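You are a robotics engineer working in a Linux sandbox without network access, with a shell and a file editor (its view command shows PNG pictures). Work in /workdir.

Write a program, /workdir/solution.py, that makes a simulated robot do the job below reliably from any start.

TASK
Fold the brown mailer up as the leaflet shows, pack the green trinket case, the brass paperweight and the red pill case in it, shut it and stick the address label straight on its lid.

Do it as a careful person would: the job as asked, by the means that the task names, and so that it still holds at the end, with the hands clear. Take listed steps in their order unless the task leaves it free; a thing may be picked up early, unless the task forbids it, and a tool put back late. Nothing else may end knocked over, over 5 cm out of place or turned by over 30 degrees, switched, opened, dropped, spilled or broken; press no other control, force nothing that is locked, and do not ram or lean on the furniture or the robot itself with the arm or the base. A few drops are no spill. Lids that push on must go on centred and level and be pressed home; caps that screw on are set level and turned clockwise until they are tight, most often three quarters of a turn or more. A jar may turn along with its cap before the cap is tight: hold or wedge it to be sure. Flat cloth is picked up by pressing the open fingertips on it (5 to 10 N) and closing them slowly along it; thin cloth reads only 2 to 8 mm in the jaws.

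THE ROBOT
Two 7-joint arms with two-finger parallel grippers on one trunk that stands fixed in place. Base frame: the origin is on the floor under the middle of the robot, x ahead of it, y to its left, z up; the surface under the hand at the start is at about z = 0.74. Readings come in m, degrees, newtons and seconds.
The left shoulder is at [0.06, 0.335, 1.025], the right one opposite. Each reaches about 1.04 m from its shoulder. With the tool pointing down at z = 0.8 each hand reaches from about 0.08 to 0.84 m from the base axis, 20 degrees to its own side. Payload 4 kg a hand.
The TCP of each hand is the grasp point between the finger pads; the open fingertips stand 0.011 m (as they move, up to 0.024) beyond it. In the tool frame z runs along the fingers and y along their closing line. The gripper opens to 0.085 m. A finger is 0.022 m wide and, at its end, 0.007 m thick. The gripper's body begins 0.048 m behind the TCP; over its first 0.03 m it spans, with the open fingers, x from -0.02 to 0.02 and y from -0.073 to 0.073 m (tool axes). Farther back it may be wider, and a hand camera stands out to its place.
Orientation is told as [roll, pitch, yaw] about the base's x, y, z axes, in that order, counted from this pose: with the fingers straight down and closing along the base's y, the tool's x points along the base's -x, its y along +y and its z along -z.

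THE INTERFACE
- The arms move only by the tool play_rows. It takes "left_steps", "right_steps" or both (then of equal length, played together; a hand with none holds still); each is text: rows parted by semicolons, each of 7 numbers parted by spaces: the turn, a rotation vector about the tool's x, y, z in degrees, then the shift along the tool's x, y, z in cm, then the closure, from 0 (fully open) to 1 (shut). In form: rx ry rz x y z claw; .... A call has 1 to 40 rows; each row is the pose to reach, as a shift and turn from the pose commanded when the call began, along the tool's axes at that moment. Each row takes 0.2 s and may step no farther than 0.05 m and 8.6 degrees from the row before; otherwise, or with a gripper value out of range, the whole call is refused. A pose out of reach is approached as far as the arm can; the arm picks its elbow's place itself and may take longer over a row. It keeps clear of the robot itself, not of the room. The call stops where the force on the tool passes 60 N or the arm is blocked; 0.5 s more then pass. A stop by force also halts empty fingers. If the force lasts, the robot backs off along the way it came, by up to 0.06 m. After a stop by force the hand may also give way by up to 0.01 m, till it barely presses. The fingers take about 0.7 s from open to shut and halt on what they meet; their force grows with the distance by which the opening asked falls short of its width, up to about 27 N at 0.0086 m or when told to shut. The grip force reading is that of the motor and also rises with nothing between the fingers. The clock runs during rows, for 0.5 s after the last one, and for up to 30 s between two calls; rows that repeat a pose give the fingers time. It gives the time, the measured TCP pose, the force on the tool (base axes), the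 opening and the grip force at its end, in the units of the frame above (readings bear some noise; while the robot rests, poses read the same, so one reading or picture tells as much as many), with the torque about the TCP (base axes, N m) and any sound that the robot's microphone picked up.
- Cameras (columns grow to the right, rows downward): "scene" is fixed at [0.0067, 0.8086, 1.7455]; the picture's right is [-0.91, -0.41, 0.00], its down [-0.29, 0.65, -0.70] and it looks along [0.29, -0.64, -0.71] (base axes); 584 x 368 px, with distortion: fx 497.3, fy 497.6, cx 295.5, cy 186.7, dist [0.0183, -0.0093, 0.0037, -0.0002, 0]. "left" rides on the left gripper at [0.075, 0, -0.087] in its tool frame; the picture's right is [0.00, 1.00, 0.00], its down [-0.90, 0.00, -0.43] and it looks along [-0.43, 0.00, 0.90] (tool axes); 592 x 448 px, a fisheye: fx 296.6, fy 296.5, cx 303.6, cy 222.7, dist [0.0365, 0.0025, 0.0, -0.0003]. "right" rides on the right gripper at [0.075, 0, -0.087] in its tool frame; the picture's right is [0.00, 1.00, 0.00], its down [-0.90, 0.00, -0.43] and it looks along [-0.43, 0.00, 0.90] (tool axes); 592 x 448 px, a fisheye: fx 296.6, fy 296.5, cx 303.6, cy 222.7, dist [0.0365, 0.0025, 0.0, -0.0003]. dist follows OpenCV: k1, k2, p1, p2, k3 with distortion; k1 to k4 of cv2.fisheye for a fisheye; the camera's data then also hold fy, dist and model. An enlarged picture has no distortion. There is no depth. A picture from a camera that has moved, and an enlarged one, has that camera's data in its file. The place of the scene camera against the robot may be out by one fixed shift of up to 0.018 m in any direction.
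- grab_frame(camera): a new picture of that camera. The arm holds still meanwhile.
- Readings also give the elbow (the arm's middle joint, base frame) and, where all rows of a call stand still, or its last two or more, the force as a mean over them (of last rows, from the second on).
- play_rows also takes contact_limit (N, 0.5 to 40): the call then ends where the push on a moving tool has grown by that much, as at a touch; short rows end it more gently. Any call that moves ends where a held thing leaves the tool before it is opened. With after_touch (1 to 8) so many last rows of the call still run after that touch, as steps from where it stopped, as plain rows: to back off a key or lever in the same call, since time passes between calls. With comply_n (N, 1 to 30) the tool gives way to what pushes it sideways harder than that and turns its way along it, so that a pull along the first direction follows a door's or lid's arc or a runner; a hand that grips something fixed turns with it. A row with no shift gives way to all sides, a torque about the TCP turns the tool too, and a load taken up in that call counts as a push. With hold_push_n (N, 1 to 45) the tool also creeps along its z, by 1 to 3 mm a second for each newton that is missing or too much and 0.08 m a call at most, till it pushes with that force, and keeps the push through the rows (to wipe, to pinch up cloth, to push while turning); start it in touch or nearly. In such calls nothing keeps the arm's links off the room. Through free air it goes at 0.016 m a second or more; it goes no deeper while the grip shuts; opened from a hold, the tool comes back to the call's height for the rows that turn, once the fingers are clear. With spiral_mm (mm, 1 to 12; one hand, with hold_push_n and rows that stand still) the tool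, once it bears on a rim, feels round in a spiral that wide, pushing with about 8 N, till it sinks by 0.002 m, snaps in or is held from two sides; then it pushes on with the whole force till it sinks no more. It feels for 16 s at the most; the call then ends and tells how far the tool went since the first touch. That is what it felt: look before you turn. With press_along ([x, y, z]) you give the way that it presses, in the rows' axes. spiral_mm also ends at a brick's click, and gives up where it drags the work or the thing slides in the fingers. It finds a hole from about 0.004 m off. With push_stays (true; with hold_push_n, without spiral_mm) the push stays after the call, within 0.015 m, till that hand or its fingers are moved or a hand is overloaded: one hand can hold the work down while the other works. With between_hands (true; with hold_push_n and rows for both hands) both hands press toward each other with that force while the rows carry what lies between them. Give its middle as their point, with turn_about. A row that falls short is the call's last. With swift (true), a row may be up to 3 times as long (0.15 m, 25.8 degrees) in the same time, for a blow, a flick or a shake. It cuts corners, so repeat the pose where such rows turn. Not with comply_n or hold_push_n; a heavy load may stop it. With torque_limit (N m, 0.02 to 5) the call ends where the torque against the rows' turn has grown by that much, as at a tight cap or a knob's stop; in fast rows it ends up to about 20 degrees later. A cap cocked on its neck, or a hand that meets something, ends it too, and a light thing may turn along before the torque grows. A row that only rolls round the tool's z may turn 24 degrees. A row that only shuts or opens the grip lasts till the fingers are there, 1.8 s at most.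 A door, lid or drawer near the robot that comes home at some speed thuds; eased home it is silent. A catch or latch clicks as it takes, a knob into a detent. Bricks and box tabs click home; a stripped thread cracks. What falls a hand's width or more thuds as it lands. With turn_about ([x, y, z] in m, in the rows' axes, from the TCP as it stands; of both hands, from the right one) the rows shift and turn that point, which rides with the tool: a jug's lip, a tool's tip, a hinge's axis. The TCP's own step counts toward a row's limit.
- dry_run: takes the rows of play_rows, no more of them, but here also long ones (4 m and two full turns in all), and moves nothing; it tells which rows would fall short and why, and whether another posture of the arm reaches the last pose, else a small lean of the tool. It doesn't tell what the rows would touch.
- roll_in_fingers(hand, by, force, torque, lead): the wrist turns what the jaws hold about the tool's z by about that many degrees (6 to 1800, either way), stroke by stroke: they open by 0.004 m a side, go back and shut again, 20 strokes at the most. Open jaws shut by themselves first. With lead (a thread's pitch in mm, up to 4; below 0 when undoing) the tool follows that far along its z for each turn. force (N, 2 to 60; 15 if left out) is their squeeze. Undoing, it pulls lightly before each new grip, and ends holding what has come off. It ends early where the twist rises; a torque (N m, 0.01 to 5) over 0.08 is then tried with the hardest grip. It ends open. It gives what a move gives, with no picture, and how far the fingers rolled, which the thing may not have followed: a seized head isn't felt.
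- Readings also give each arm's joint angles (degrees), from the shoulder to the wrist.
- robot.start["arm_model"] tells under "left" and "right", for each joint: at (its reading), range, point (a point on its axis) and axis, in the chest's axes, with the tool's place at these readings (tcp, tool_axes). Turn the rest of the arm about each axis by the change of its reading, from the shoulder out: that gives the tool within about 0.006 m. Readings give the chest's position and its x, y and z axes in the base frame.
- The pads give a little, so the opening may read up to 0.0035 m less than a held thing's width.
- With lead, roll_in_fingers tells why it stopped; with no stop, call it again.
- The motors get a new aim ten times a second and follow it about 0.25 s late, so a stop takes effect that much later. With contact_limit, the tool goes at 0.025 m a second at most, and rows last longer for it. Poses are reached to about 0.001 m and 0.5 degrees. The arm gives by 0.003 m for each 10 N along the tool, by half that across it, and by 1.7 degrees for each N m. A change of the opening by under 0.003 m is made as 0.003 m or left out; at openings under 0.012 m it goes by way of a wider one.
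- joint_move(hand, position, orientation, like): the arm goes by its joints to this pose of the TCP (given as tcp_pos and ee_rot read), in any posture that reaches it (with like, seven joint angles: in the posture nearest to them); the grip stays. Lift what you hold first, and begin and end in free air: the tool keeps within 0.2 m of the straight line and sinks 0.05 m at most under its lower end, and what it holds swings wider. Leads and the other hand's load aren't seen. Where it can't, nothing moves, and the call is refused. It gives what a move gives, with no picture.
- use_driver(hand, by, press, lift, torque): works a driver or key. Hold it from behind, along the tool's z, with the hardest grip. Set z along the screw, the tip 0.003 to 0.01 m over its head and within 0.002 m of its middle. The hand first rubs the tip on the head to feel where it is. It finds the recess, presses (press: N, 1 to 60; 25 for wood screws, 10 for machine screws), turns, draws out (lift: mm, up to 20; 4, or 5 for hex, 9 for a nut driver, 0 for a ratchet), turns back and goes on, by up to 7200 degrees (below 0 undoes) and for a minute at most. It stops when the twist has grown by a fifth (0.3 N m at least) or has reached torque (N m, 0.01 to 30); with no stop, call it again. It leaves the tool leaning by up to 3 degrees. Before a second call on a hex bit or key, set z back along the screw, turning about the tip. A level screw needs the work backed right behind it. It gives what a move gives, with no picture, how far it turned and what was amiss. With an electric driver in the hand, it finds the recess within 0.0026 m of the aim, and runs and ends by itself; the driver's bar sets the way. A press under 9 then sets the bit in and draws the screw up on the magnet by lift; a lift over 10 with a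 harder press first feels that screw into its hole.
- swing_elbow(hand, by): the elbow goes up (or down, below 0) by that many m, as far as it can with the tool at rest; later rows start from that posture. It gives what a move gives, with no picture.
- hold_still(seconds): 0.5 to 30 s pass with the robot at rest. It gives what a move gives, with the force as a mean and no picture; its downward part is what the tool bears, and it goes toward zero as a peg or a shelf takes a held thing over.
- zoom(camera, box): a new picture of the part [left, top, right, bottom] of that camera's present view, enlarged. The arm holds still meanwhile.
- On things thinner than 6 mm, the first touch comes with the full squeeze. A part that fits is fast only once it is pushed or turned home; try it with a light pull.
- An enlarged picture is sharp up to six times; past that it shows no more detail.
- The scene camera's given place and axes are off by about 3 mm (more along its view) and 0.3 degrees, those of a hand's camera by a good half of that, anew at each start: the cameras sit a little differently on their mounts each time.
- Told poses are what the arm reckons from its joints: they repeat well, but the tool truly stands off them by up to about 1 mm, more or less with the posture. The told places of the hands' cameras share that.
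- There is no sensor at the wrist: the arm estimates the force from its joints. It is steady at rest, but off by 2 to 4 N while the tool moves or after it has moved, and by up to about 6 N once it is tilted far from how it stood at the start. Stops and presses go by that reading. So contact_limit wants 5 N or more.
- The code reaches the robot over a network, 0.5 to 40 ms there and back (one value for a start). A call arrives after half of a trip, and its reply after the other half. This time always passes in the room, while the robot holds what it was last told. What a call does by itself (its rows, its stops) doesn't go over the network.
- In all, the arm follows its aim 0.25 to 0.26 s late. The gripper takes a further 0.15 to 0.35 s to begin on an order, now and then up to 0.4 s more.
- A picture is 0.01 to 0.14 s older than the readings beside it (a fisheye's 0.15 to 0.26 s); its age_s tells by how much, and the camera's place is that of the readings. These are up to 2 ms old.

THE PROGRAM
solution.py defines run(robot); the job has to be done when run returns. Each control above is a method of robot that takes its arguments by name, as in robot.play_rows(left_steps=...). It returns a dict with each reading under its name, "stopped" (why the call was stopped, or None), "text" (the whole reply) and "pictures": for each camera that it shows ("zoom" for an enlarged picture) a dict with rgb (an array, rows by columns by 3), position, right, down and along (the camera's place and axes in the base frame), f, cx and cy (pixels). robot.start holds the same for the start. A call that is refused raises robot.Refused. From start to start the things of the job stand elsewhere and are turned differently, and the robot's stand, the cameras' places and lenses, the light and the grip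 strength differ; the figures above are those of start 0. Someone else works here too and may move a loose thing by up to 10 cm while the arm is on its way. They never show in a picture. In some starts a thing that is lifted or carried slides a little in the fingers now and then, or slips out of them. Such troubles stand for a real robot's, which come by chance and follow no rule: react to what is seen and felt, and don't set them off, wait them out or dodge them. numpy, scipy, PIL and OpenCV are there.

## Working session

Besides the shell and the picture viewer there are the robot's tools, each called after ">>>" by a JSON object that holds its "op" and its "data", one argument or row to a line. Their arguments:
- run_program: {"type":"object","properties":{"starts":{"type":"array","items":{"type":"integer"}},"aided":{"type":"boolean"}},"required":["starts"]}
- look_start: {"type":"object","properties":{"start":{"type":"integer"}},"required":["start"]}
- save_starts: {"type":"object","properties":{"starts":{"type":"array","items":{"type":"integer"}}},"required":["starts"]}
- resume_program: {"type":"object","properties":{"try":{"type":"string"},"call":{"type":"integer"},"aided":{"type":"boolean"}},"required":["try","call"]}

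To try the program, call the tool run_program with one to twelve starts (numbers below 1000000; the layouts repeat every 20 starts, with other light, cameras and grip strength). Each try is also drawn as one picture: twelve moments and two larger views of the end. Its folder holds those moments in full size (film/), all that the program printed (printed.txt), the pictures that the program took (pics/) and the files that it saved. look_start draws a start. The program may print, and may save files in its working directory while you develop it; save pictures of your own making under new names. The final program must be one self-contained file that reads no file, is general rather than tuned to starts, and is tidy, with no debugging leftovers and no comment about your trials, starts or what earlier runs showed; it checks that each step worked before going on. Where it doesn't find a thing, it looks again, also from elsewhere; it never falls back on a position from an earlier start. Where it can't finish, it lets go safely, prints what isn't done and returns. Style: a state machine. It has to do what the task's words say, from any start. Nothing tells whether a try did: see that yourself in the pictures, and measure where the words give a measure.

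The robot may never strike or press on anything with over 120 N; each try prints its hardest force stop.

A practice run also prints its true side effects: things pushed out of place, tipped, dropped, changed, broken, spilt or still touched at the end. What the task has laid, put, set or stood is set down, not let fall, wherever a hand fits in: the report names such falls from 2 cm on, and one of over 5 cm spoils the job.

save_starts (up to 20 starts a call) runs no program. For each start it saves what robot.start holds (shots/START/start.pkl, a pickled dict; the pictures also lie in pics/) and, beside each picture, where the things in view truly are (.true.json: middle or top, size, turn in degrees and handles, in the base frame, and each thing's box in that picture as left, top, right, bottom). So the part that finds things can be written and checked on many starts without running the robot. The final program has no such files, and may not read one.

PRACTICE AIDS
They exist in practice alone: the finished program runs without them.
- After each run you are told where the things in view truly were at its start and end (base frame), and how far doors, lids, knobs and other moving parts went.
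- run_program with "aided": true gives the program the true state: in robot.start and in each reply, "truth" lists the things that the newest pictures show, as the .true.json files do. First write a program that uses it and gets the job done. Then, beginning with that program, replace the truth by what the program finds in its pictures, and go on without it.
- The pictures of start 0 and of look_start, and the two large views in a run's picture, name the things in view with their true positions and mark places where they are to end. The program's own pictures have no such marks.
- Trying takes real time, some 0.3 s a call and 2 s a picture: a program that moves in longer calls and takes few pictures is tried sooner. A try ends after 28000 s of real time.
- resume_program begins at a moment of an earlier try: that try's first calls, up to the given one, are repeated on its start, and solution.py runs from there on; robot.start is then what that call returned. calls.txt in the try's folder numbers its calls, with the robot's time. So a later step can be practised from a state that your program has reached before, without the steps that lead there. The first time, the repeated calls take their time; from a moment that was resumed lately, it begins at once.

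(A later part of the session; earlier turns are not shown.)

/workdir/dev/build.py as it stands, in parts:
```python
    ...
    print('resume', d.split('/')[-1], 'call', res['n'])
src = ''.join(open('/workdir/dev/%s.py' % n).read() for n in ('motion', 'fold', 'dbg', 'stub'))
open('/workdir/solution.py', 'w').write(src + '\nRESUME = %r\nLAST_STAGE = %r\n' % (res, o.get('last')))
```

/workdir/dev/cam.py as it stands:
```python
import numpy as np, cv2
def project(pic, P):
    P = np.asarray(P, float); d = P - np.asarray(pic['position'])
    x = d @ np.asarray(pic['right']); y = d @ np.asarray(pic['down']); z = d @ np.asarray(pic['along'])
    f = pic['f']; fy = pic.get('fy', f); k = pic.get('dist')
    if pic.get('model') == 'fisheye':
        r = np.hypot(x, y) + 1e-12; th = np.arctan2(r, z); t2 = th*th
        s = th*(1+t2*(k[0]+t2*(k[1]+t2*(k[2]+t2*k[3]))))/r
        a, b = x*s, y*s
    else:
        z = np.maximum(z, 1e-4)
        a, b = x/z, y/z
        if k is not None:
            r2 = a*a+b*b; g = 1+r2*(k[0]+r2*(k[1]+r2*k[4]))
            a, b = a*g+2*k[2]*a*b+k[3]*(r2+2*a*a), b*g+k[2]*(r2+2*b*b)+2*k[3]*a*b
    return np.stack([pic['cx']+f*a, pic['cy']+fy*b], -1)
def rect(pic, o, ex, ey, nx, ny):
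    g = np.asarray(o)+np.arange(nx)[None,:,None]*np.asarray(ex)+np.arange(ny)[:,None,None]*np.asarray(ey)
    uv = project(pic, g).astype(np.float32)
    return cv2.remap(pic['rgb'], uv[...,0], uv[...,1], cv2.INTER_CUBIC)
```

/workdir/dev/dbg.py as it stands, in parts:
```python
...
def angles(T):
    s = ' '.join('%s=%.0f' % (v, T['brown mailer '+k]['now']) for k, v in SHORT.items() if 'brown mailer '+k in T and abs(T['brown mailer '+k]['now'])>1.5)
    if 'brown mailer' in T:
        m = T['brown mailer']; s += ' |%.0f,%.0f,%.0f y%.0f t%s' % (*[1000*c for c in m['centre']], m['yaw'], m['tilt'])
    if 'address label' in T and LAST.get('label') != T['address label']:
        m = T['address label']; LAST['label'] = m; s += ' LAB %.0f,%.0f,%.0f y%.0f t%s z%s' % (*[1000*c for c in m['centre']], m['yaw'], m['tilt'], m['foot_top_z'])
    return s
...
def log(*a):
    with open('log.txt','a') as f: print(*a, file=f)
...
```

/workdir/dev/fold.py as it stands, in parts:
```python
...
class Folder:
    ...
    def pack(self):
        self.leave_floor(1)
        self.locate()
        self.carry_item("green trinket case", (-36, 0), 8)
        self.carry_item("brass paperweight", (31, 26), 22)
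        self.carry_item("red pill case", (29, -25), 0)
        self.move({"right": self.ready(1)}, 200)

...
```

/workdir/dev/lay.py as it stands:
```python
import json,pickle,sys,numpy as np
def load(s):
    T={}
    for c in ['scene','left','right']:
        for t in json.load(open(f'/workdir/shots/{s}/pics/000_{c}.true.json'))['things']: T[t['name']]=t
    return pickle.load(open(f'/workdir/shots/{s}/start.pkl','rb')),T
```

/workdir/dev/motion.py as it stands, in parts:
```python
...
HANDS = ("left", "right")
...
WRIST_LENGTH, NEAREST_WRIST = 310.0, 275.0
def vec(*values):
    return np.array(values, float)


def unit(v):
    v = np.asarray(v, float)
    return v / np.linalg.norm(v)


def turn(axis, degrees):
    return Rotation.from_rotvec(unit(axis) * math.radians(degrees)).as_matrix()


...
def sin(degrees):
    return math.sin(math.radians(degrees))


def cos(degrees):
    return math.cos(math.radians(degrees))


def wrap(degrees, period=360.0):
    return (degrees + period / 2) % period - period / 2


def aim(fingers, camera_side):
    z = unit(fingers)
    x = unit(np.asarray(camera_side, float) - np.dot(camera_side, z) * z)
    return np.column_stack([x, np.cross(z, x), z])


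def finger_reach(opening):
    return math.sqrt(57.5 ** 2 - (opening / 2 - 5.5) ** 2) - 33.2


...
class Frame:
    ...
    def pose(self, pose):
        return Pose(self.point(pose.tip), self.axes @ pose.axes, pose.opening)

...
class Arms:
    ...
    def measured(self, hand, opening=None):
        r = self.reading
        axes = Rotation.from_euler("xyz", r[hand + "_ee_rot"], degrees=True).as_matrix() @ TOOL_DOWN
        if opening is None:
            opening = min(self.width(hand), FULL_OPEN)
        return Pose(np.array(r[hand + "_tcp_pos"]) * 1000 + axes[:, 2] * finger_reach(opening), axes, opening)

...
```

View /workdir/v.png

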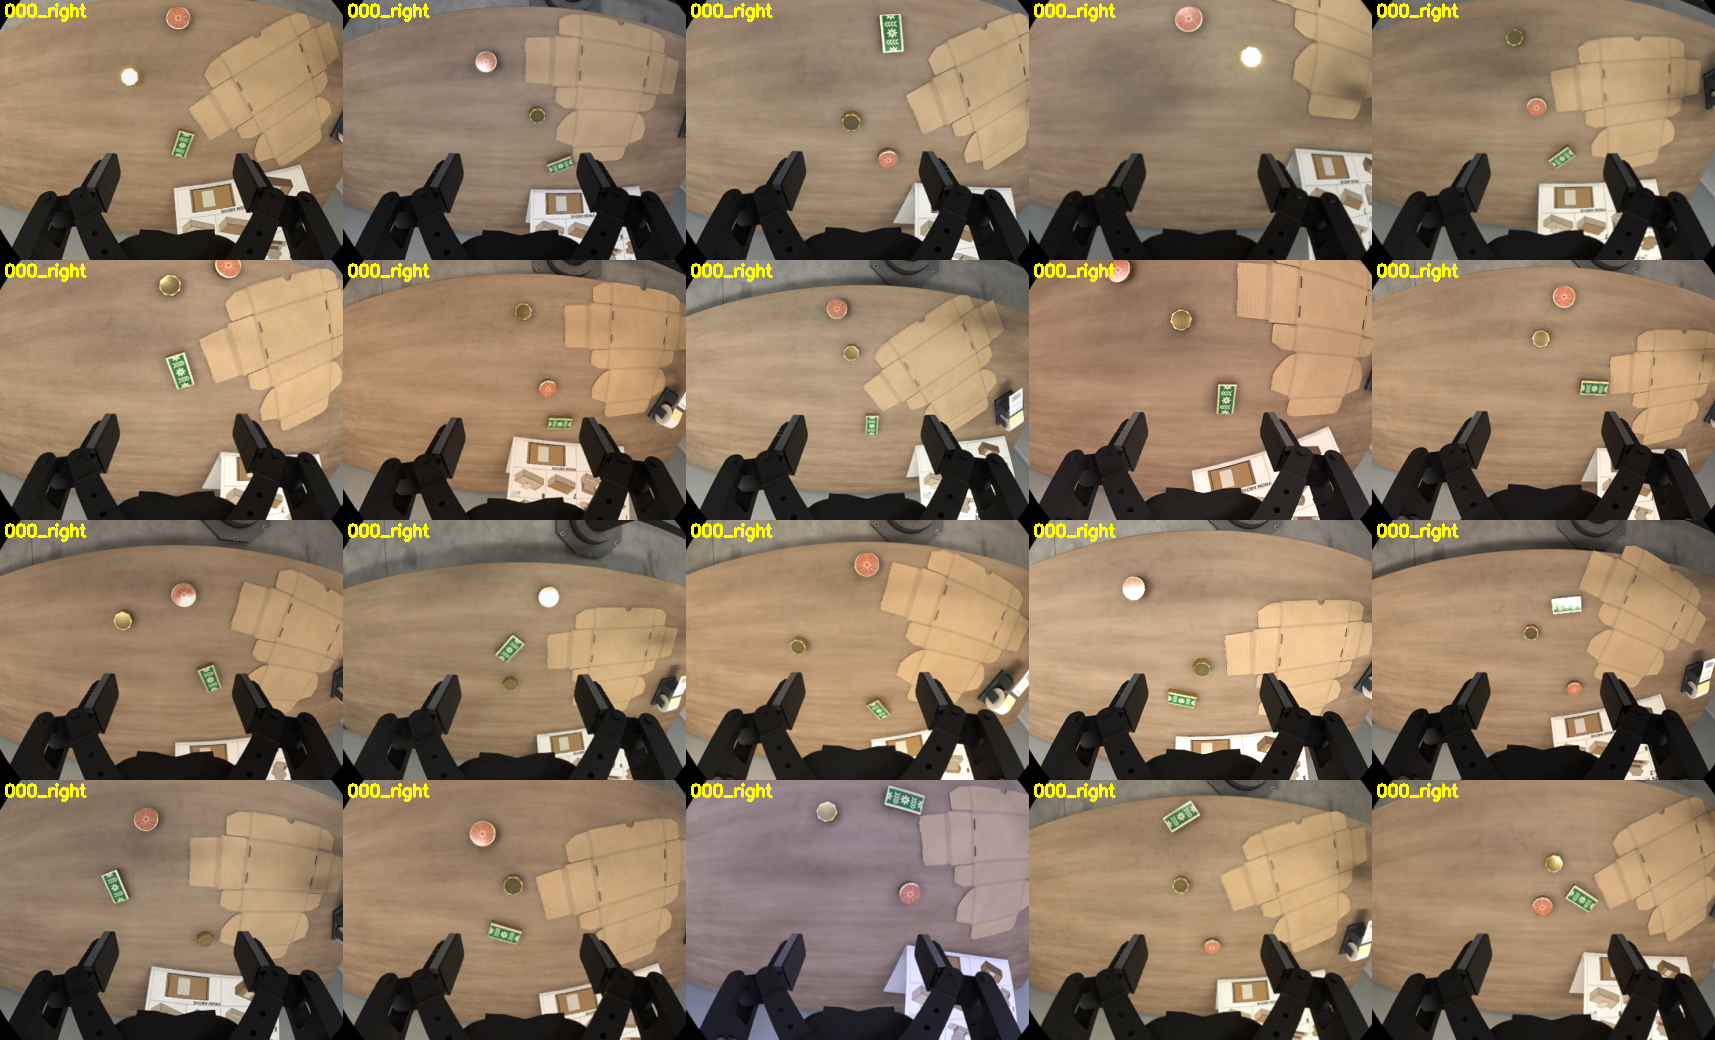

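```bash
cd /workdir && python3 - <<'E'
import cv2,numpy as np,glob
fs=['shots/0/pics/000_right.png','shots/17/pics/000_right.png','shots/11/pics/000_right.png','runs/030_start17/92_free_r.png']+sorted(glob.glob('runs/026_start17/*carried_l.png'))[:1]
rows=[[],[],[]]
for f in fs:
    im=cv2.imread(f); L=np.log(cv2.GaussianBlur(im.astype(np.float32),(0,0),0.8)+6)
    B,G,R=cv2.split(L)
    a=G-B; b=(G-B)-1.0*(R-G)
    n=lambda x:cv2.cvtColor(np.clip((x-np.median(x[100:300,100:500]))*500+110,0,255).astype(np.uint8),cv2.COLOR_GRAY2BGR)
    for r,x in zip(rows,(im,n(a),n(b))): r.append(cv2.resize(x,(340,257),interpolation=cv2.INTER_AREA))
cv2.imwrite('v.png',np.vstack([np.hstack(r) for r in rows]))
E
```

```text
(no output)
```

View /workdir/v.png

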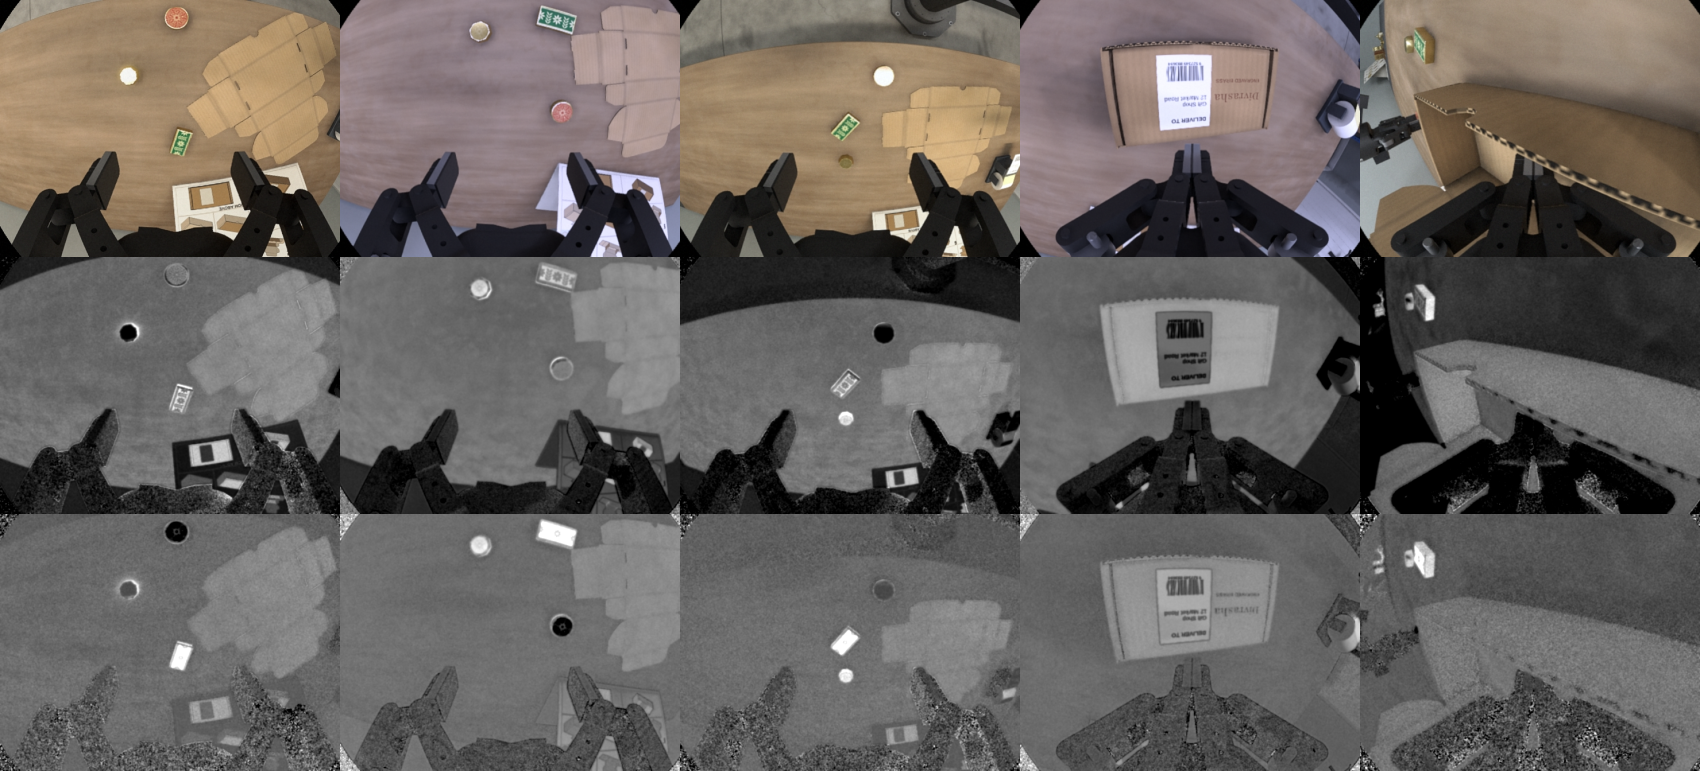

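```bash
cd /workdir && cat runs/030_start17/pics/$(ls runs/030_start17/pics | grep json | tail -1); python3 - <<'E'
import sys; sys.path.insert(0,'dev')
from lay import load
from cam import project
import numpy as np, cv2
half=[(0,-114.5),(100,-114.5),(100,-112),(127,-110.5),(152.5,-96.5),(152.5,-60),(161,-58),(224.5,-51),(224.5,51),(161,58),(152.5,60),(152.5,96.5),(127,110.5),(92,117),(120,135),(141,163),(141,201),(92,217),(87.5,224),(87.5,276),(0,276)]
out=np.float32(half+[(-x,y) for x,y in half[::-1]])
g=np.mgrid[-330:330:6,-120:330:6].reshape(2,-1).T.astype(float)
d=np.array([cv2.pointPolygonTest(out,tuple(p),True) for p in g])
res=[]
for s in range(20):
    st,T=load(s); m=T['brown mailer']; a=np.radians(m['yaw']); R=np.array([[np.cos(a),-np.sin(a)],[np.sin(a),np.cos(a)]])
    W=np.c_[g@R.T/1000+m['centre'][:2],np.full(len(g),0.742)]
    for c in ('left','right'):
        p=st['pictures'][c]; uv=project(p,W); L=np.log(cv2.GaussianBlur(p['rgb'].astype(np.float32),(0,0),1.2)+4)
        ok=(uv[:,0]>40)&(uv[:,0]<550)&(uv[:,1]>5)&(uv[:,1]<260)&(W[:,0]>0.38)&(W[:,0]<0.73)
        v=L[uv[ok,1].astype(int),uv[ok,0].astype(int)]; dd=d[ok]
        C,Tb=v[dd>8],v[dd<-8]
        if len(C)<200 or len(Tb)<200: continue
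        row=[]
        for k in (0,0.3,0.6,1.0):
            f=lambda v:(v[:,1]-v[:,2])-k*(v[:,0]-v[:,1])
            sp=lambda x:np.diff(np.percentile(x,[16,84]))[0]/2
            row+=[np.median(f(C))-np.median(f(Tb)),sp(f(C)),sp(f(Tb))]
        res.append(row+list(np.median(Tb,0)[:2]-np.median(Tb,0)[1:]))
res=np.array(res); np.set_printoptions(precision=3,suppress=True,linewidth=200)
print(len(res)); print(np.percentile(res,[0,10,50,90,100],axis=0))
E
```

```text
{"position": [0.1146, 0.7098, 1.4245], "right": [-0.8438, -0.5367, 0.0], "down": [-0.335, 0.5268, -0.7812], "along": [0.4192, -0.6592, -0.6243], "f": 497.3, "cx": 295.5, "cy": 186.7, "fy": 497.6, "dist": [0.0183, -0.0093, 0.0037, -0.0002, 0], "model": "radial", "age_s": 0.118}40
[[ 0.057  0.008  0.009  0.056  0.008  0.006  0.055  0.007  0.005  0.054  0.007  0.006  0.115 -0.034]
 [ 0.061  0.008  0.01   0.061  0.008  0.009  0.059  0.007  0.008  0.056  0.007  0.009  0.13   0.167]
 [ 0.069  0.009  0.015  0.068  0.009  0.014  0.065  0.009  0.013  0.063  0.009  0.013  0.169  0.224]
 [ 0.076  0.011  0.022  0.074  0.011  0.02   0.073  0.011  0.019  0.073  0.011  0.016  0.199  0.262]
 [ 0.082  0.013  0.091  0.081  0.012  0.071  0.08   0.012  0.052  0.078  0.013  0.025  0.248  0.302]]
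```

```bash
cd /workdir && python3 - <<'E'
import sys; sys.path.insert(0,'dev')
from lay import load
from cam import project, rect
import numpy as np, cv2
rows=[]
for n in ('green trinket case','brass paperweight','red pill case','address label'):
  r1=[];r2=[]
  for s in range(20):
    st,T=load(s); c=np.array(T[n]['centre']); lab='label' in n; h=0.075 if lab else 0.05
    p=st['pictures']['left' if lab else 'right']
    im=rect(p,c+[h,h,0 if lab else 0.009],[0,-h/42,0],[-h/42,0,0],84,84)
    L=np.log(im.astype(np.float32)+4); q=np.stack([L[...,0]-L[...,1],L[...,1]-L[...,2]],-1); ref=np.median(q.reshape(-1,2),0)
    d=np.linalg.norm(cv2.GaussianBlur(q,(0,0),1)-ref-[0,0.03],axis=2)
    r1.append(im[:,:,::-1]); r2.append(cv2.cvtColor(np.clip(d*1000,0,255).astype(np.uint8),8))
  rows+=[np.hstack(r1),np.hstack(r2)]
cv2.imwrite('v.png',np.vstack(rows))
E
```

```text
(no output)
```

View /workdir/v.png

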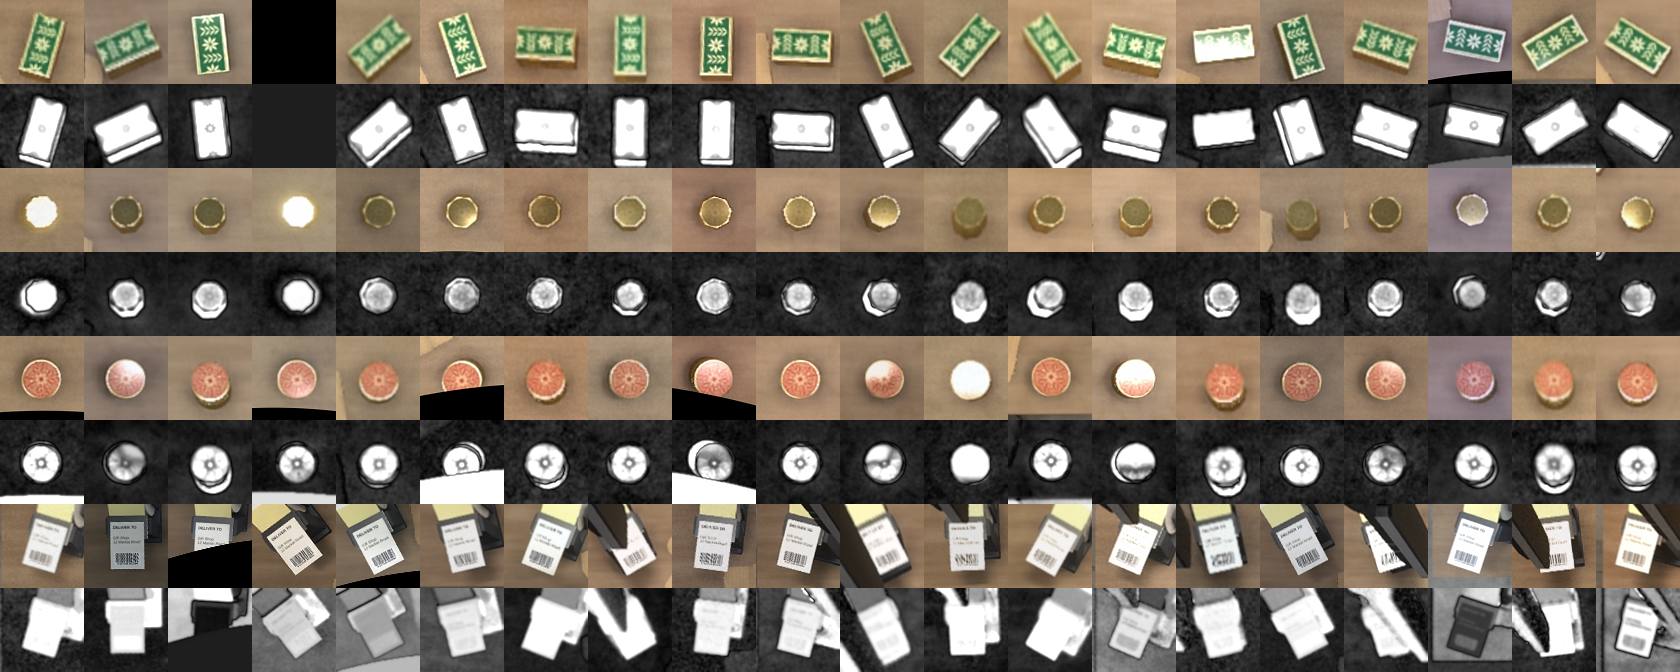

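```bash
cd /workdir && python3 - <<'E'
s=open('dev/motion.py').read()
s=s.replace("    return Rotation.from_rotvec(unit(axis) * math.radians(degrees)).as_matrix()","    return cv2.Rodrigues(unit(axis) * math.radians(degrees))[0]")
open('dev/motion.py','w').write(s)
E
cat > dev/shapes.py <<'E'


# The mailer's own frame (mm): origin under the middle of its floor, x along the front wall to the right, y toward the lid.
TABLE = 740.0
CARD = 3.0
HALF_DEPTH, WALL = 56.5, 58.0
EAR_HINGE, SIDE_HINGE, TOP_HINGE, INNER_HINGE, SIDE_END = 100.0, 103.0, 161.0, 168.3, 224.5
WING_HINGE, WING_END, WING_MIDDLE = 92.0, 141.0, 182.0
LID_LENGTH, FLAP_LENGTH = 109.0, 52.5
LABEL_WIDTH, LABEL_LENGTH, LABEL_HEIGHT = 60.0, 84.0, 75.0
HAND_OF = {1: "right", -1: "left"}
END_OF = {-1: "front", 1: "back"}


def rectangle(left, front, right, back):
    return [(left, front), (right, front), (right, back), (left, back)]


def mirrored(half):
    return list(half) + [(-x, y) for x, y in reversed(half)]


def circle(radius):
    return [(radius * cos(a), radius * sin(a)) for a in range(0, 360, 15)]


class Panel:
    """A flat piece, given as it lies unfolded, that may hinge on its parent along a crease."""

    def __init__(self, name, outline, parent=None, crease=(0, 0), outward=(1, 0)):
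        self.name, self.parent = name, parent
        self.crease, self.axis = vec(*crease, 0), np.cross(vec(*outward, 0), Z)
        corners = np.array(outline, float)
        if cv2.contourArea(corners.astype(np.float32), True) < 0:
            corners = corners[::-1]
        ring, points, tangents = [], [], []
        for a, b in zip(corners, np.roll(corners, -1, 0)):
            count = max(1, round(np.linalg.norm(b - a) / 6))
            ring += [a + (b - a) * k / count for k in range(0, count, 3)]
            points += [a + (b - a) * (k + 0.5) / count for k in range(count)]
            tangents += [unit(b - a)] * count
        self.ring, self.points, self.tangents = (np.pad(v, ((0, 0), (0, 1))) for v in (ring, points, tangents))


class Body:
    """Hinged panels. A state gives its place (x, y, z, yaw, pitch) and the angle of each crease."""

    def __init__(self, panels, thickness, sign):
        self.panels, self.thickness, self.sign = panels, thickness, sign
        self.creases = [p.name for p in panels if p.parent]
        self.owner = np.concatenate([[i] * len(p.points) for i, p in enumerate(panels)])
        self.points = np.vstack([p.points for p in panels])
        self.tangents = np.vstack([p.tangents for p in panels])

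    def lying(self, x, y, yaw, height=0.0):
        return {"x": x, "y": y, "z": TABLE + height + self.thickness / 2, "yaw": yaw, "pitch": 0.0,
                **dict.fromkeys(self.creases, 0.0)}

    def placed(self, state):
        """Axes and origin of each panel."""
        frames = {}
        for p in self.panels:
            if p.parent:
                axes, origin = frames[p.parent]
                fold = turn(p.axis, state[p.name])
                frames[p.name] = axes @ fold, origin + axes @ (p.crease - fold @ p.crease)
            else:
                frames[p.name] = turn(Z, state["yaw"]) @ turn(X, state["pitch"]), vec(state["x"], state["y"], state["z"])
        return frames

    def carry(self, state, points, owner):
        axes, origins = (np.array(v) for v in zip(*self.placed(state).values()))
        return np.einsum("nij,nj->ni", axes[owner], points) + origins[owner]

    def rings(self, state, lift=0.0):
        return [(p.ring + lift * Z) @ axes.T + origin for p, (axes, origin) in zip(self.panels, self.placed(state).values())]


def mailer_panels():
    rim, fold, tip = HALF_DEPTH + WALL, HALF_DEPTH + WALL + LID_LENGTH, HALF_DEPTH + WALL + LID_LENGTH + FLAP_LENGTH
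    notch = [(10, -rim), (7, 7 - rim), (2, 10 - rim)]
    ear = [(EAR_HINGE, 60), (150, 60), (152.5, 62), (152.5, 96.5), (127, 110.5), (EAR_HINGE, 112)]
    wing = [(WING_HINGE, 117), (108, 124), (123, 135), (134, 148), (WING_END, 163), (WING_END, 201), (WING_HINGE, 217)]
    panels = [
        Panel("floor", rectangle(-SIDE_HINGE, -HALF_DEPTH, SIDE_HINGE, HALF_DEPTH)),
        Panel("front wall", mirrored([(EAR_HINGE, -HALF_DEPTH), (EAR_HINGE, -rim)] + notch), "floor", (0, -HALF_DEPTH), (0, -1)),
        Panel("back wall", rectangle(-EAR_HINGE, HALF_DEPTH, EAR_HINGE, rim), "floor", (0, HALF_DEPTH), (0, 1)),
        Panel("lid", rectangle(-WING_HINGE, rim, WING_HINGE, fold), "back wall", (0, rim), (0, 1)),
        Panel("flap", mirrored([(87.5, fold), (87.5, tip - 20), (85, tip - 10), (77.5, tip - 2.5), (67.5, tip)]),
              "lid", (0, fold), (0, 1))]
    for side, hand in HAND_OF.items():
        def add(name, outline, parent, crease, end=1):
            panels.append(Panel(hand + " " + name, [(side * x, end * y) for x, y in outline], parent, (side * crease, 0), (side, 0)))

        for end, name in END_OF.items():
            add(name + " ear", ear, name + " wall", EAR_HINGE, end)
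        add("outer wall", rectangle(SIDE_HINGE, -58, TOP_HINGE, 58), "floor", SIDE_HINGE)
        add("wall top", [(TOP_HINGE, -58), (INNER_HINGE, -54), (INNER_HINGE, 54), (TOP_HINGE, 58)], hand + " outer wall", TOP_HINGE)
        add("inner wall", [(INNER_HINGE, -54), (SIDE_END, -51), (SIDE_END, 51), (INNER_HINGE, 54)], hand + " wall top", INNER_HINGE)
        add("wing", wing, "lid", WING_HINGE)
    return panels


MAILER = Body(mailer_panels(), CARD, "card")
LABEL = Body([Panel("label", rectangle(-LABEL_WIDTH / 2, -LABEL_LENGTH / 2, LABEL_WIDTH / 2, LABEL_LENGTH / 2))], 0.0, "paper")
GREEN, BRASS, RED = "green trinket case", "brass paperweight", "red pill case"
ITEM_WIDTH = {GREEN: 40.0, BRASS: 44.0, RED: 48.0}
ITEMS = {GREEN: Body([Panel(GREEN, rectangle(-20, -36, 20, 36))], 17.0, "item"),
         BRASS: Body([Panel(BRASS, circle(21.5))], 17.0, "item"),
         RED: Body([Panel(RED, circle(24))], 18.0, "item")}
E
cat > dev/vision.py <<'E'


LENS_ERRORS = ("right", "down", "along", "pitch", "pan", "roll")


def hand_spheres(pose, elbow):
    """Balls (centre, radius) that together cover a hand and its forearm."""
    half, tip = max(pose.opening, 0.0) / 2, finger_reach(max(pose.opening, 0.0))
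    balls = [(0, 0, -78, 40), (0, 0, -130, 48), (-44, 0, -102, 30), (80, 0, -97, 32), (58, -22, -160, 38), (58, 22, -160, 38)]
    for s in (-1, 1):
        balls += [(0, s * (half + 5), tip - d, 14) for d in (6, 18, 30)]
        balls += [(0, s * (half + 16), tip - 47, 20), (0, s * (half / 2 + 36), -55, 23), (0, s * (half / 3 + 42), -76, 25)]
    balls += [(0, 0, -d, 50) for d in (180, 220, 265, WRIST_LENGTH)]
    balls = np.array(balls, float)
    centres = pose.tcp + balls[:, :3] @ pose.axes.T
    return np.vstack([centres, np.linspace(centres[-1], elbow, 8)]), np.concatenate([balls[:, 3], np.full(8, 55.0)])


class View:
    """A picture of a hand's fisheye camera, with the parts that the robot itself hides."""

    def __init__(self, hand, picture, spheres, lens):
        self.hand, self.lens = hand, lens
        self.told_place = 1000 * np.array(picture["position"], float)
        self.told_axes = np.column_stack([unit(picture[k]) for k in ("right", "down", "along")])
        self.focal, self.middle = vec(picture["f"], picture["fy"]), vec(picture["cx"], picture["cy"])
        self.distortion = np.concatenate([np.array(picture["dist"][:4], float)[::-1], [1.0]])
        red, green, blue = cv2.split(np.log(cv2.GaussianBlur(np.asarray(picture["rgb"], np.float32), (0, 0), 0.8) + 4))
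        self.colour = cv2.merge([red - green, green - blue, green])
        self.open = self.unhidden(*spheres)
        self.signs = {}

    def camera(self, lens=None):
        error = np.array([(lens or self.lens)[self.hand, k] for k in LENS_ERRORS])
        return self.told_place + self.told_axes @ error[:3], self.told_axes @ cv2.Rodrigues(np.radians(error[3:]))[0]

    def project(self, points, lens=None):
        place, axes = self.camera(lens)
        rays = (points - place) @ axes
        across = np.hypot(rays[..., 0], rays[..., 1]) + 1e-9
        angle = np.minimum(np.arctan2(across, rays[..., 2]), 1.9)
        return self.middle + self.focal * rays[..., :2] * (angle * np.polyval(self.distortion, angle ** 2) / across)[..., None]

    def unhidden(self, centres, radii):
        mask = np.zeros(self.colour.shape[:2], np.uint8)
        cv2.circle(mask, tuple(int(v) for v in self.middle), int(1.03 * self.focal[0]), 1, -1)
        place = self.camera()[0]
        for centre, radius in zip(centres, radii):
            distance = np.linalg.norm(centre - place)
            ray = (centre - place) / distance
            spread = math.asin(min(1.0, radius / distance))
            if distance > 1.15 * radius and math.acos(ray @ self.told_axes[:, 2]) - spread < 1.1:
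                axes = aim(ray, self.told_axes[:, 0] + 0.01 * Z)
                rim = ray * math.cos(spread) + np.array(circle(math.sin(spread))) @ axes[:, :2].T
                cv2.fillPoly(mask, [np.int32(self.project(place + rim))], 0)
        return mask

    @staticmethod
    def sample(image, pixels):
        flat = np.asarray(pixels, np.float32).reshape(-1, 2)
        padded = np.resize(flat, (len(flat) // 1000 + 1, 1000, 2))
        values = cv2.remap(image, padded, None, cv2.INTER_LINEAR)
        return values.reshape(-1, *image.shape[2:])[:len(flat)].reshape(pixels.shape[:-1] + image.shape[2:])

    def outline(self, body, state):
        """The pixels that the body would cover."""
        mask = np.zeros_like(self.open)
        for lift in (0.0,) if body.thickness <= CARD else (-body.thickness / 2, 0.0, body.thickness / 2):
            rings = body.rings(state, lift)
            pixels = np.int32(np.round(16 * self.project(np.vstack(rings))))
            for polygon in np.split(pixels, np.cumsum([len(r) for r in rings[:-1]])):
                cv2.fillPoly(mask, [polygon], 1, shift=4)
        return mask

    def learn_table(self, mailer=None):
        """Notes the table's colour, and from it what looks like card, paper or a thing to pack."""
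        ground = np.stack(np.meshgrid(np.arange(385, 735, 8.0), np.arange(-640, 400, 8.0), [TABLE]), -1).reshape(-1, 3)
        pixels = self.project(ground)
        free = self.open if mailer is None else self.open & (1 - cv2.dilate(self.outline(MAILER, mailer), np.ones((9, 9))))
        seen = self.sample(free, pixels) > 0
        if seen.sum() < 40:
            self.open[:] = 0
            seen[:] = True
        colour = self.colour - np.float32(np.median(self.sample(self.colour, pixels[seen]), 0))
        redness, yellowness, light = cv2.split(colour)
        tint = np.hypot(redness, yellowness - np.clip(yellowness, 0, 0.07))
        self.relative = colour
        self.signs = {"card": np.clip((yellowness - 0.5 * redness) / 0.065, -0.5, 1.6),
                      "paper": np.clip((light - yellowness) / 0.7, -0.5, 1.6),
                      "item": np.clip(np.maximum(tint / 0.13, (light - 0.2) / 0.4), 0, 1.2)}
        return self


def outline_samples(view, body, state):
    """The edge points of the body that lie on its outline in the view: owners, points, pixels and outward normals."""
    def pixels(points):
        return view.project(body.carry(state, points, body.owner))

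    middle = pixels(body.points)
    along = pixels(body.points + body.tangents) - middle
    normal = along[:, ::-1] * (1, -1) / (np.linalg.norm(along, axis=1)[:, None] + 1e-9)
    normal *= np.sign(np.sum(normal * (pixels(body.points + np.cross(body.tangents, Z)) - middle), 1))[:, None]
    face = np.sign(np.sum(normal * (pixels(body.points + Z) - middle), 1))
    points = body.points + np.outer(face * body.thickness / 2, Z)
    edge = pixels(points)
    cover = view.outline(body, state)
    keep = np.linalg.norm(along, axis=1) > 0.25
    for start, step, covered in ((edge, 2, 0), (edge, 5, 0), (middle, -3, 1)):
        keep &= (view.sample(cover, start + step * normal) == covered) & (view.sample(view.open, start + 2 * step * normal) > 0)
    return body.owner[keep], points[keep], edge[keep], normal[keep]


def edge_offsets(view, sign, edge, normal, reach):
    """How far outward (pixels) the picture shows each edge; NaN where it shows none."""
    steps = np.arange(-reach - 3, reach + 4)
    grid = edge[:, None, None] + normal[:, None, None] * steps[:, None, None] + (normal[:, ::-1] * (1, -1))[:, None, None] * vec(-2, 0, 2)[:, None]
    profile = view.sample(view.signs[sign], grid).mean(2)
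    windows = np.lib.stride_tricks.sliding_window_view(profile, 7, axis=1)
    inside, outside = windows[..., :3] @ vec(0.3, 0.35, 0.35), windows[..., 4:] @ vec(0.35, 0.35, 0.3)
    drop = inside - outside
    usable = (inside > 0.45) & (view.sample(view.open, grid[:, 3:-3, 1]) > 0)
    merit = np.minimum(drop, 1.0) * usable * (1 - 0.4 * (steps[3:-3] / reach) ** 2) + 0.05 * drop
    best = np.clip(merit.argmax(1), 1, 2 * reach - 1)
    rows = np.arange(len(edge))
    before, peak, after = (drop[rows, best + k] for k in (-1, 0, 1))
    fine = np.clip((after - before) / np.maximum(2 * (2 * peak - before - after), 1e-3), -1, 1)
    return np.where((peak > 0.35) & usable[rows, best], best - reach + fine, np.nan)


def fit(views, body, state, slack, reaches=(12, 8, 5, 4)):
    """Lays the body's outline on the edges in the views.

    `slack` tells for each free entry of the state, or of the cameras' errors, how far off it may be.
    Returns the new state, the share of the outline that matches, and how far off each entry may still be.
    """
    names, spread = list(slack), np.array(list(slack.values()), float)
    state = {**state, **views[0].lens}
    prior = np.array([state[n] for n in names])
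    matched, doubt = 0.0, spread
    for reach in reaches:
        slopes, errors, total = [np.zeros((0, len(names)))], [np.zeros(0)], 0
        for view in views:
            owner, points, edge, normal = outline_samples(view, body, state)
            if len(edge) < 4:
                continue
            offset = edge_offsets(view, body.sign, edge, normal, reach)
            world = body.carry(state, points, owner)
            scale = np.hypot(0.7, 0.7 * view.focal[0] / np.linalg.norm(world - view.told_place, axis=1))
            base = view.project(world, state)
            columns = []
            for name in names:
                nudged = {**state, name: state[name] + 0.1}
                moved = world if name in view.lens else body.carry(nudged, points, owner)
                columns.append(np.sum((view.project(moved, nudged) - base) * normal, 1) / 0.1)
            found = np.isfinite(offset)
            slopes.append((np.column_stack(columns) / scale[:, None])[found])
            errors.append(((offset + np.sum((edge - base) * normal, 1)) / scale)[found])
            total += len(edge)
        slopes, errors = np.vstack(slopes), np.concatenate(errors)
        now = np.array([state[n] for n in names])
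        step = np.zeros(len(names))
        for width in (reach, reach / 2, reach / 4, 1.0):
            weight = 0.25 / (1 + ((errors - slopes @ step) / max(width, 1.0)) ** 2)
            information = slopes.T @ (slopes * weight[:, None]) + np.diag(spread ** -2)
            step = np.linalg.solve(information, slopes.T @ (weight * errors) + (prior - now) / spread ** 2)
        state.update(zip(names, (now + step).tolist()))
        views[0].lens.update({n: state[n] for n in names if n in views[0].lens})
        matched = np.sum(np.abs(errors - slopes @ step) < 2) / max(total, 12)
        doubt = np.sqrt(np.diag(np.linalg.inv(information)))
    return {n: v for n, v in state.items() if n not in views[0].lens}, matched, dict(zip(names, doubt))


class Map:
    """A level plane at a height over the table, cut into square cells."""

    def __init__(self, low, high, cell, height=0.0):
        self.low, self.cell = np.array(low, float), cell
        xs, ys = (np.arange(a, b, cell, dtype=float) for a, b in zip(low, high))
        self.points = np.stack(np.meshgrid(xs, ys, [TABLE + height]), -1)[:, :, 0]

    def read(self, view, image):
        return view.sample(image, view.project(self.points))

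    def merged(self, views, sign):
        """The mean of a sign over the views that show each cell, and which cells are shown at all."""
        seen = [self.read(v, v.open) for v in views]
        total = sum(self.read(v, v.signs[sign]) * s for v, s in zip(views, seen))
        return np.float32(total / np.maximum(sum(seen), 1)), sum(seen) > 0

    def place(self, cell):
        return self.low + self.cell * np.asarray(cell, float)

    def match(self, image, body, yaws, band):
        """Where the flat body stands out most from a band around it."""
        size = int((np.linalg.norm(body.points, axis=1).max() + band) / self.cell) + 2
        kernel = cv2.getStructuringElement(cv2.MORPH_ELLIPSE, (2 * round(band / self.cell) + 1,) * 2)
        padded = cv2.copyMakeBorder(image, *[size] * 4, cv2.BORDER_CONSTANT)
        best = (-np.inf,)
        for yaw in yaws:
            mask = np.zeros((2 * size + 1,) * 2, np.float32)
            for ring in body.rings(body.lying(0, 0, yaw)):
                cv2.fillPoly(mask, [np.int32(np.round(ring[:, :2] / self.cell + size))], 1)
            inner, outer = mask - cv2.erode(mask, kernel), cv2.dilate(mask, kernel) - mask
            _, score, _, cell = cv2.minMaxLoc(cv2.matchTemplate(padded, inner / inner.sum() - outer / outer.sum(), cv2.TM_CCORR))
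            best = max(best, (score, *self.place(cell), yaw))
        return best[1:]


PLACE = {"x": 12.0, "y": 12.0, "yaw": 6.0}


def find_blank(views):
    plane = Map((130, -640), (950, 560), 4)
    image, seen = plane.merged(views, "card")
    x, y, yaw = plane.match(np.float32(np.where(seen, np.clip(image, 0, 1), 0.3)), MAILER, range(-180, 180, 4), 14)
    state, matched, _ = fit(views, MAILER, MAILER.lying(x, y, yaw), PLACE)
    return state if matched > 0.6 else None


def find_label(views, low=(220, -60), high=(780, 560)):
    """The label that waits on its dispenser, with its free end toward the robot."""
    plane = Map(low, high, 3, LABEL_HEIGHT)
    found = []
    for view in views:
        image, seen = plane.merged([view], "paper")
        image = cv2.morphologyEx(np.clip(image, 0, 1), cv2.MORPH_CLOSE, np.ones((3, 3)))
        x, y, yaw = plane.match(np.float32(np.where(seen, image, 0.4)), LABEL, range(-170, -5, 6), 9)
        state, matched, doubt = fit([view], LABEL, LABEL.lying(x, y, yaw, LABEL_HEIGHT), PLACE, (6, 4, 4))
        if matched > 0.7 and max(doubt.values()) < 2.5:
            found.append((doubt["yaw"] / matched ** 2, state))
    return min(found, key=lambda f: f[0])[1] if found else None


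def find_table_edge(views):
    plane = Map((150, -560), (450, 380), 3)
    steps = []
    for view in views:
        warmth = plane.read(view, view.relative[..., 0] + view.relative[..., 1])
        seen = plane.read(view, view.open) > 0
        step = np.clip(warmth[:, 3:] - warmth[:, :-3], -0.3, 0.3)
        steps.append(np.where(seen[:, 3:] & seen[:, :-3], step, 0))
    profile = np.vstack(steps).mean(0)
    return plane.place((profile.argmax() + 1.5, 0))[0] if profile.max() > 0.04 else None


def find_leaflet(views, dispenser):
    """Points of the table that the white leaflet stands on or hides."""
    plane = Map((560, -640), (960, 560), 8)
    points = []
    for view in views:
        white = (plane.read(view, view.signs["paper"]) > 0.7) & (plane.read(view, view.open) > 0)
        white &= np.linalg.norm(plane.points - dispenser, axis=2) > 130
        count, parts, sizes, _ = cv2.connectedComponentsWithStats(np.uint8(white))
        points.append(plane.points[np.isin(parts, [i for i in range(1, count) if sizes[i, 4] * plane.cell ** 2 > 5000])])
    return np.vstack(points)


def find_items(views, low=(230, -760), high=(820, 330), height=0.0):
    """The things to pack that the views show whole, by name."""
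    plane = Map(low, high, 2, height + 12)
    found = []
    for view in views:
        mask = cv2.morphologyEx(np.uint8(plane.read(view, view.signs["item"]) > 0.55), cv2.MORPH_CLOSE, np.ones((3, 3)))
        contours = cv2.findContours(mask, cv2.RETR_CCOMP, cv2.CHAIN_APPROX_NONE)[0]
        colour, seen = plane.read(view, view.relative), plane.read(view, view.open) > 0
        for contour in contours:
            area = cv2.contourArea(contour) * plane.cell ** 2
            if not 900 < area < 5200:
                continue
            inside = cv2.drawContours(np.zeros_like(mask), [contour], 0, 1, -1) > 0
            if seen[inside].mean() < 0.9:
                continue
            redness, yellowness, light = np.median(colour[inside], 0)
            centre, (width, length), angle = cv2.minAreaRect(contour)
            if area > 2500 and max(width, length) * plane.cell > 66 and redness < 0.02:
                name = GREEN
            elif redness > 0.06:
                name = RED
            elif yellowness > 0.05:
                name = BRASS
            else:
                continue
            start = ITEMS[name].lying(*plane.place(centre), angle + 90 * (width > length), height)
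            state, matched, doubt = fit([view], ITEMS[name], start, PLACE if name == GREEN else {"x": 12, "y": 12}, (6, 4, 4))
            if matched > 0.6:
                found.append((matched ** 2 / np.linalg.norm(view.told_place - vec(state["x"], state["y"], TABLE)), name, state))
    return {name: state for _, name, state in sorted(found, key=lambda f: f[0])}
E
cat > dev/vt.py <<'E'
"""vision test helpers"""
import sys, time, pickle, glob
sys.path.insert(0,'/workdir/dev')
exec(''.join(open('/workdir/dev/%s.py' % n).read() for n in ('motion','shapes','vision')))
np.set_printoptions(precision=1,suppress=True,linewidth=200)
class R: pass
def new_lens(): return {(h,k):0.0 for h in HANDS for k in LENS_ERRORS}
def spheres_of(reading):
    r=R(); r.start=reading; a=Arms(r)
    return [np.concatenate(v) for v in zip(*[hand_spheres(a.measured(h),1000*np.array(reading[h+'_elbow'])) for h in HANDS])]
def draw(view,pairs,sign=None,raw=False):
    c=view.colour; g=c[...,2]; im=np.clip(np.exp(np.stack([g-c[...,1],g,g+c[...,0]],-1))-4,0,255)
    if sign: im=np.repeat(np.clip(view.signs[sign]*120+60,0,255)[...,None],3,2)
    im[view.open==0]*=np.array([1,.55,.55]); im=np.ascontiguousarray(im.astype(np.uint8))
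    for body,state in pairs:
        if state is None: continue
        if raw:
            for r in body.rings(state): cv2.polylines(im,[np.int32(view.project(r)*16)],True,(255,255,0),1,cv2.LINE_AA,4)
        o,p,e,n=outline_samples(view,body,state)
        if not len(e): continue
        d=edge_offsets(view,body.sign,e,n,4)
        for q,k in zip(e,d): cv2.circle(im,tuple(np.int32(q*16)),22,(0,255,0) if abs(k)<2 else (0,0,255),-1,cv2.LINE_AA,4)
    return im
def sheet(ims,cols,w=None,out='/workdir/v.png'):
    if w: ims=[cv2.resize(x,(w,x.shape[0]*w//x.shape[1]),interpolation=cv2.INTER_AREA) for x in ims]
    ims=ims+[ims[0]*0]*(-len(ims)%cols)
    cv2.imwrite(out,np.vstack([np.hstack(ims[i:i+cols]) for i in range(0,len(ims),cols)]))
def err(s,t,period=360):
    if s is None: return 'None'
    return '%.0f,%.0f'%(s['x']-1000*t['centre'][0],s['y']-1000*t['centre'][1])+(',%.1f'%wrap(s['yaw']-t['yaw'],period) if period else '')
E
cat > dev/t1.py <<'E'
from vt import *
from lay import load
ims=[]
for s in range(20):
    st,T=load(s); lens=new_lens(); t=time.time()
    V=[View(h,st['pictures'][h],spheres_of(st),lens).learn_table() for h in HANDS]
    b=find_blank(V); t1=time.time()
    for v in V: v.learn_table(b)
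    l=find_label(V); e=find_table_edge(V); I=find_items(V)
    lf=find_leaflet(V,vec(*T['label dispenser']['centre'])*1000)
    print(s,err(b,T['brown mailer']),'| lab',err(l,T['address label']),'| edge',e,'| leaf',lf[:,0].min() if len(lf) else None,'|',[n[0]+':'+err(I.get(n),T[n],180*(n==GREEN)) for n in ITEMS],'%.1f %.1f'%(t1-t,time.time()-t1))
    if s in (1,9,17): ims+=[draw(v,[(MAILER,b),(LABEL,l)]+[(ITEMS[n],x) for n,x in I.items()]) for v in V]
sheet(ims,3)
E
cd dev && python3 t1.py
```

```text
Traceback (most recent call last):
  File "/workdir/dev/t1.py", line 10, in <module>
    lf=find_leaflet(V,vec(*T['label dispenser']['centre'])*1000)
                           ~^^^^^^^^^^^^^^^^^^^
KeyError: 'label dispenser'
```

```bash
cd /workdir/dev && sed -i "s/vec(\*T\['label dispenser'\]\['centre'\])\*1000/Frame(vec(*T['address label']['centre'])*1000,T['address label']['yaw']).point(0,60,-75)/" t1.py && python3 t1.py
```

```text
0 1,-1,-0.2 | lab 1,-4,0.9 | edge 283.5 | leaf 728.0 | ['g:-3,-0,-0.5', 'b:None', 'r:1,1'] 1.1 1.1
1 -1,0,-0.4 | lab 2,-1,-0.4 | edge 280.5 | leaf 792.0 | ['g:-1,-1,0.6', 'b:0,1', 'r:None'] 0.7 0.3
2 -1,-1,0.4 | lab -0,-1,0.1 | edge None | leaf 792.0 | ['g:-2,1,0.7', 'b:None', 'r:-3,0'] 0.6 0.3
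3 1,-1,-0.7 | lab 0,-0,-0.1 | edge None | leaf 696.0 | ['g:None', 'b:None', 'r:None'] 0.5 0.3
4 -2,1,0.3 | lab 0,1,-0.3 | edge 229.5 | leaf 760.0 | ['g:-3,-1,0.5', 'b:None', 'r:-1,2'] 0.6 0.3
5 -1,-1,-0.5 | lab 0,-2,-0.2 | edge 328.5 | leaf 824.0 | ['g:-3,1,0.9', 'b:-1,0', 'r:-4,-0'] 0.7 0.3
6 -1,0,0.0 | lab -1,0,-0.2 | edge 277.5 | leaf 744.0 | ['g:0,-7,0.5', 'b:None', 'r:-2,-9'] 0.7 0.3
7 -0,2,-0.3 | lab -2,1,-0.2 | edge 331.5 | leaf 840.0 | ['g:-2,1,-0.6', 'b:None', 'r:4,3'] 0.6 0.3
8 0,0,0.2 | lab 0,2,-0.0 | edge 280.5 | leaf 744.0 | ['g:-3,-2,-0.1', 'b:-2,-0', 'r:-2,1'] 0.6 0.3
9 0,-2,0.3 | lab -0,-0,1.0 | edge 331.5 | leaf None | ['g:-3,-4,-0.0', 'b:None', 'r:None'] 0.6 0.3
10 -0,-3,0.1 | lab -0,-2,-1.0 | edge 376.5 | leaf None | ['g:-1,-3,0.2', 'b:-1,-1', 'r:3,-5'] 0.8 0.4
11 -1,-1,-0.3 | lab -1,-1,-0.2 | edge 331.5 | leaf 784.0 | ['g:-1,-0,-0.0', 'b:-3,-4', 'r:-1,-1'] 0.7 0.4
12 -0,-1,-0.1 | lab -2,-2,0.8 | edge 334.5 | leaf 768.0 | ['g:-2,-1,-0.5', 'b:None', 'r:None'] 0.6 0.3
13 -2,1,-0.5 | lab -1,3,-0.0 | edge 328.5 | leaf 880.0 | ['g:-4,-2,0.2', 'b:-3,3', 'r:None'] 0.6 0.3
14 -2,-7,0.3 | lab -0,-5,-1.3 | edge 328.5 | leaf 800.0 | ['g:-0,-6,-0.2', 'b:None', 'r:-4,-7'] 0.6 0.3
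15 -1,-0,-0.2 | lab -0,0,0.7 | edge None | leaf 776.0 | ['g:-4,2,0.3', 'b:1,0', 'r:None'] 0.6 0.3
16 None | lab 1,-3,0.5 | edge 283.5 | leaf None | ['g:-0,1,0.2', 'b:None', 'r:3,-2'] 0.6 0.4
17 1,-2,0.0 | lab 1,-0,-0.4 | edge 280.5 | leaf 760.0 | ['g:1,-2,-0.1', 'b:-0,-3', 'r:-1,-5'] 0.6 0.3
18 -1,-1,0.3 | lab -0,-1,-0.3 | edge 328.5 | leaf 768.0 | ['g:-1,-1,-0.3', 'b:2,-4', 'r:-2,0'] 0.6 0.3
19 -1,1,-0.1 | lab 0,2,0.8 | edge 277.5 | leaf 736.0 | ['g:1,-3,-0.3', 'b:-3,1', 'r:0,-4'] 0.7 0.5
```

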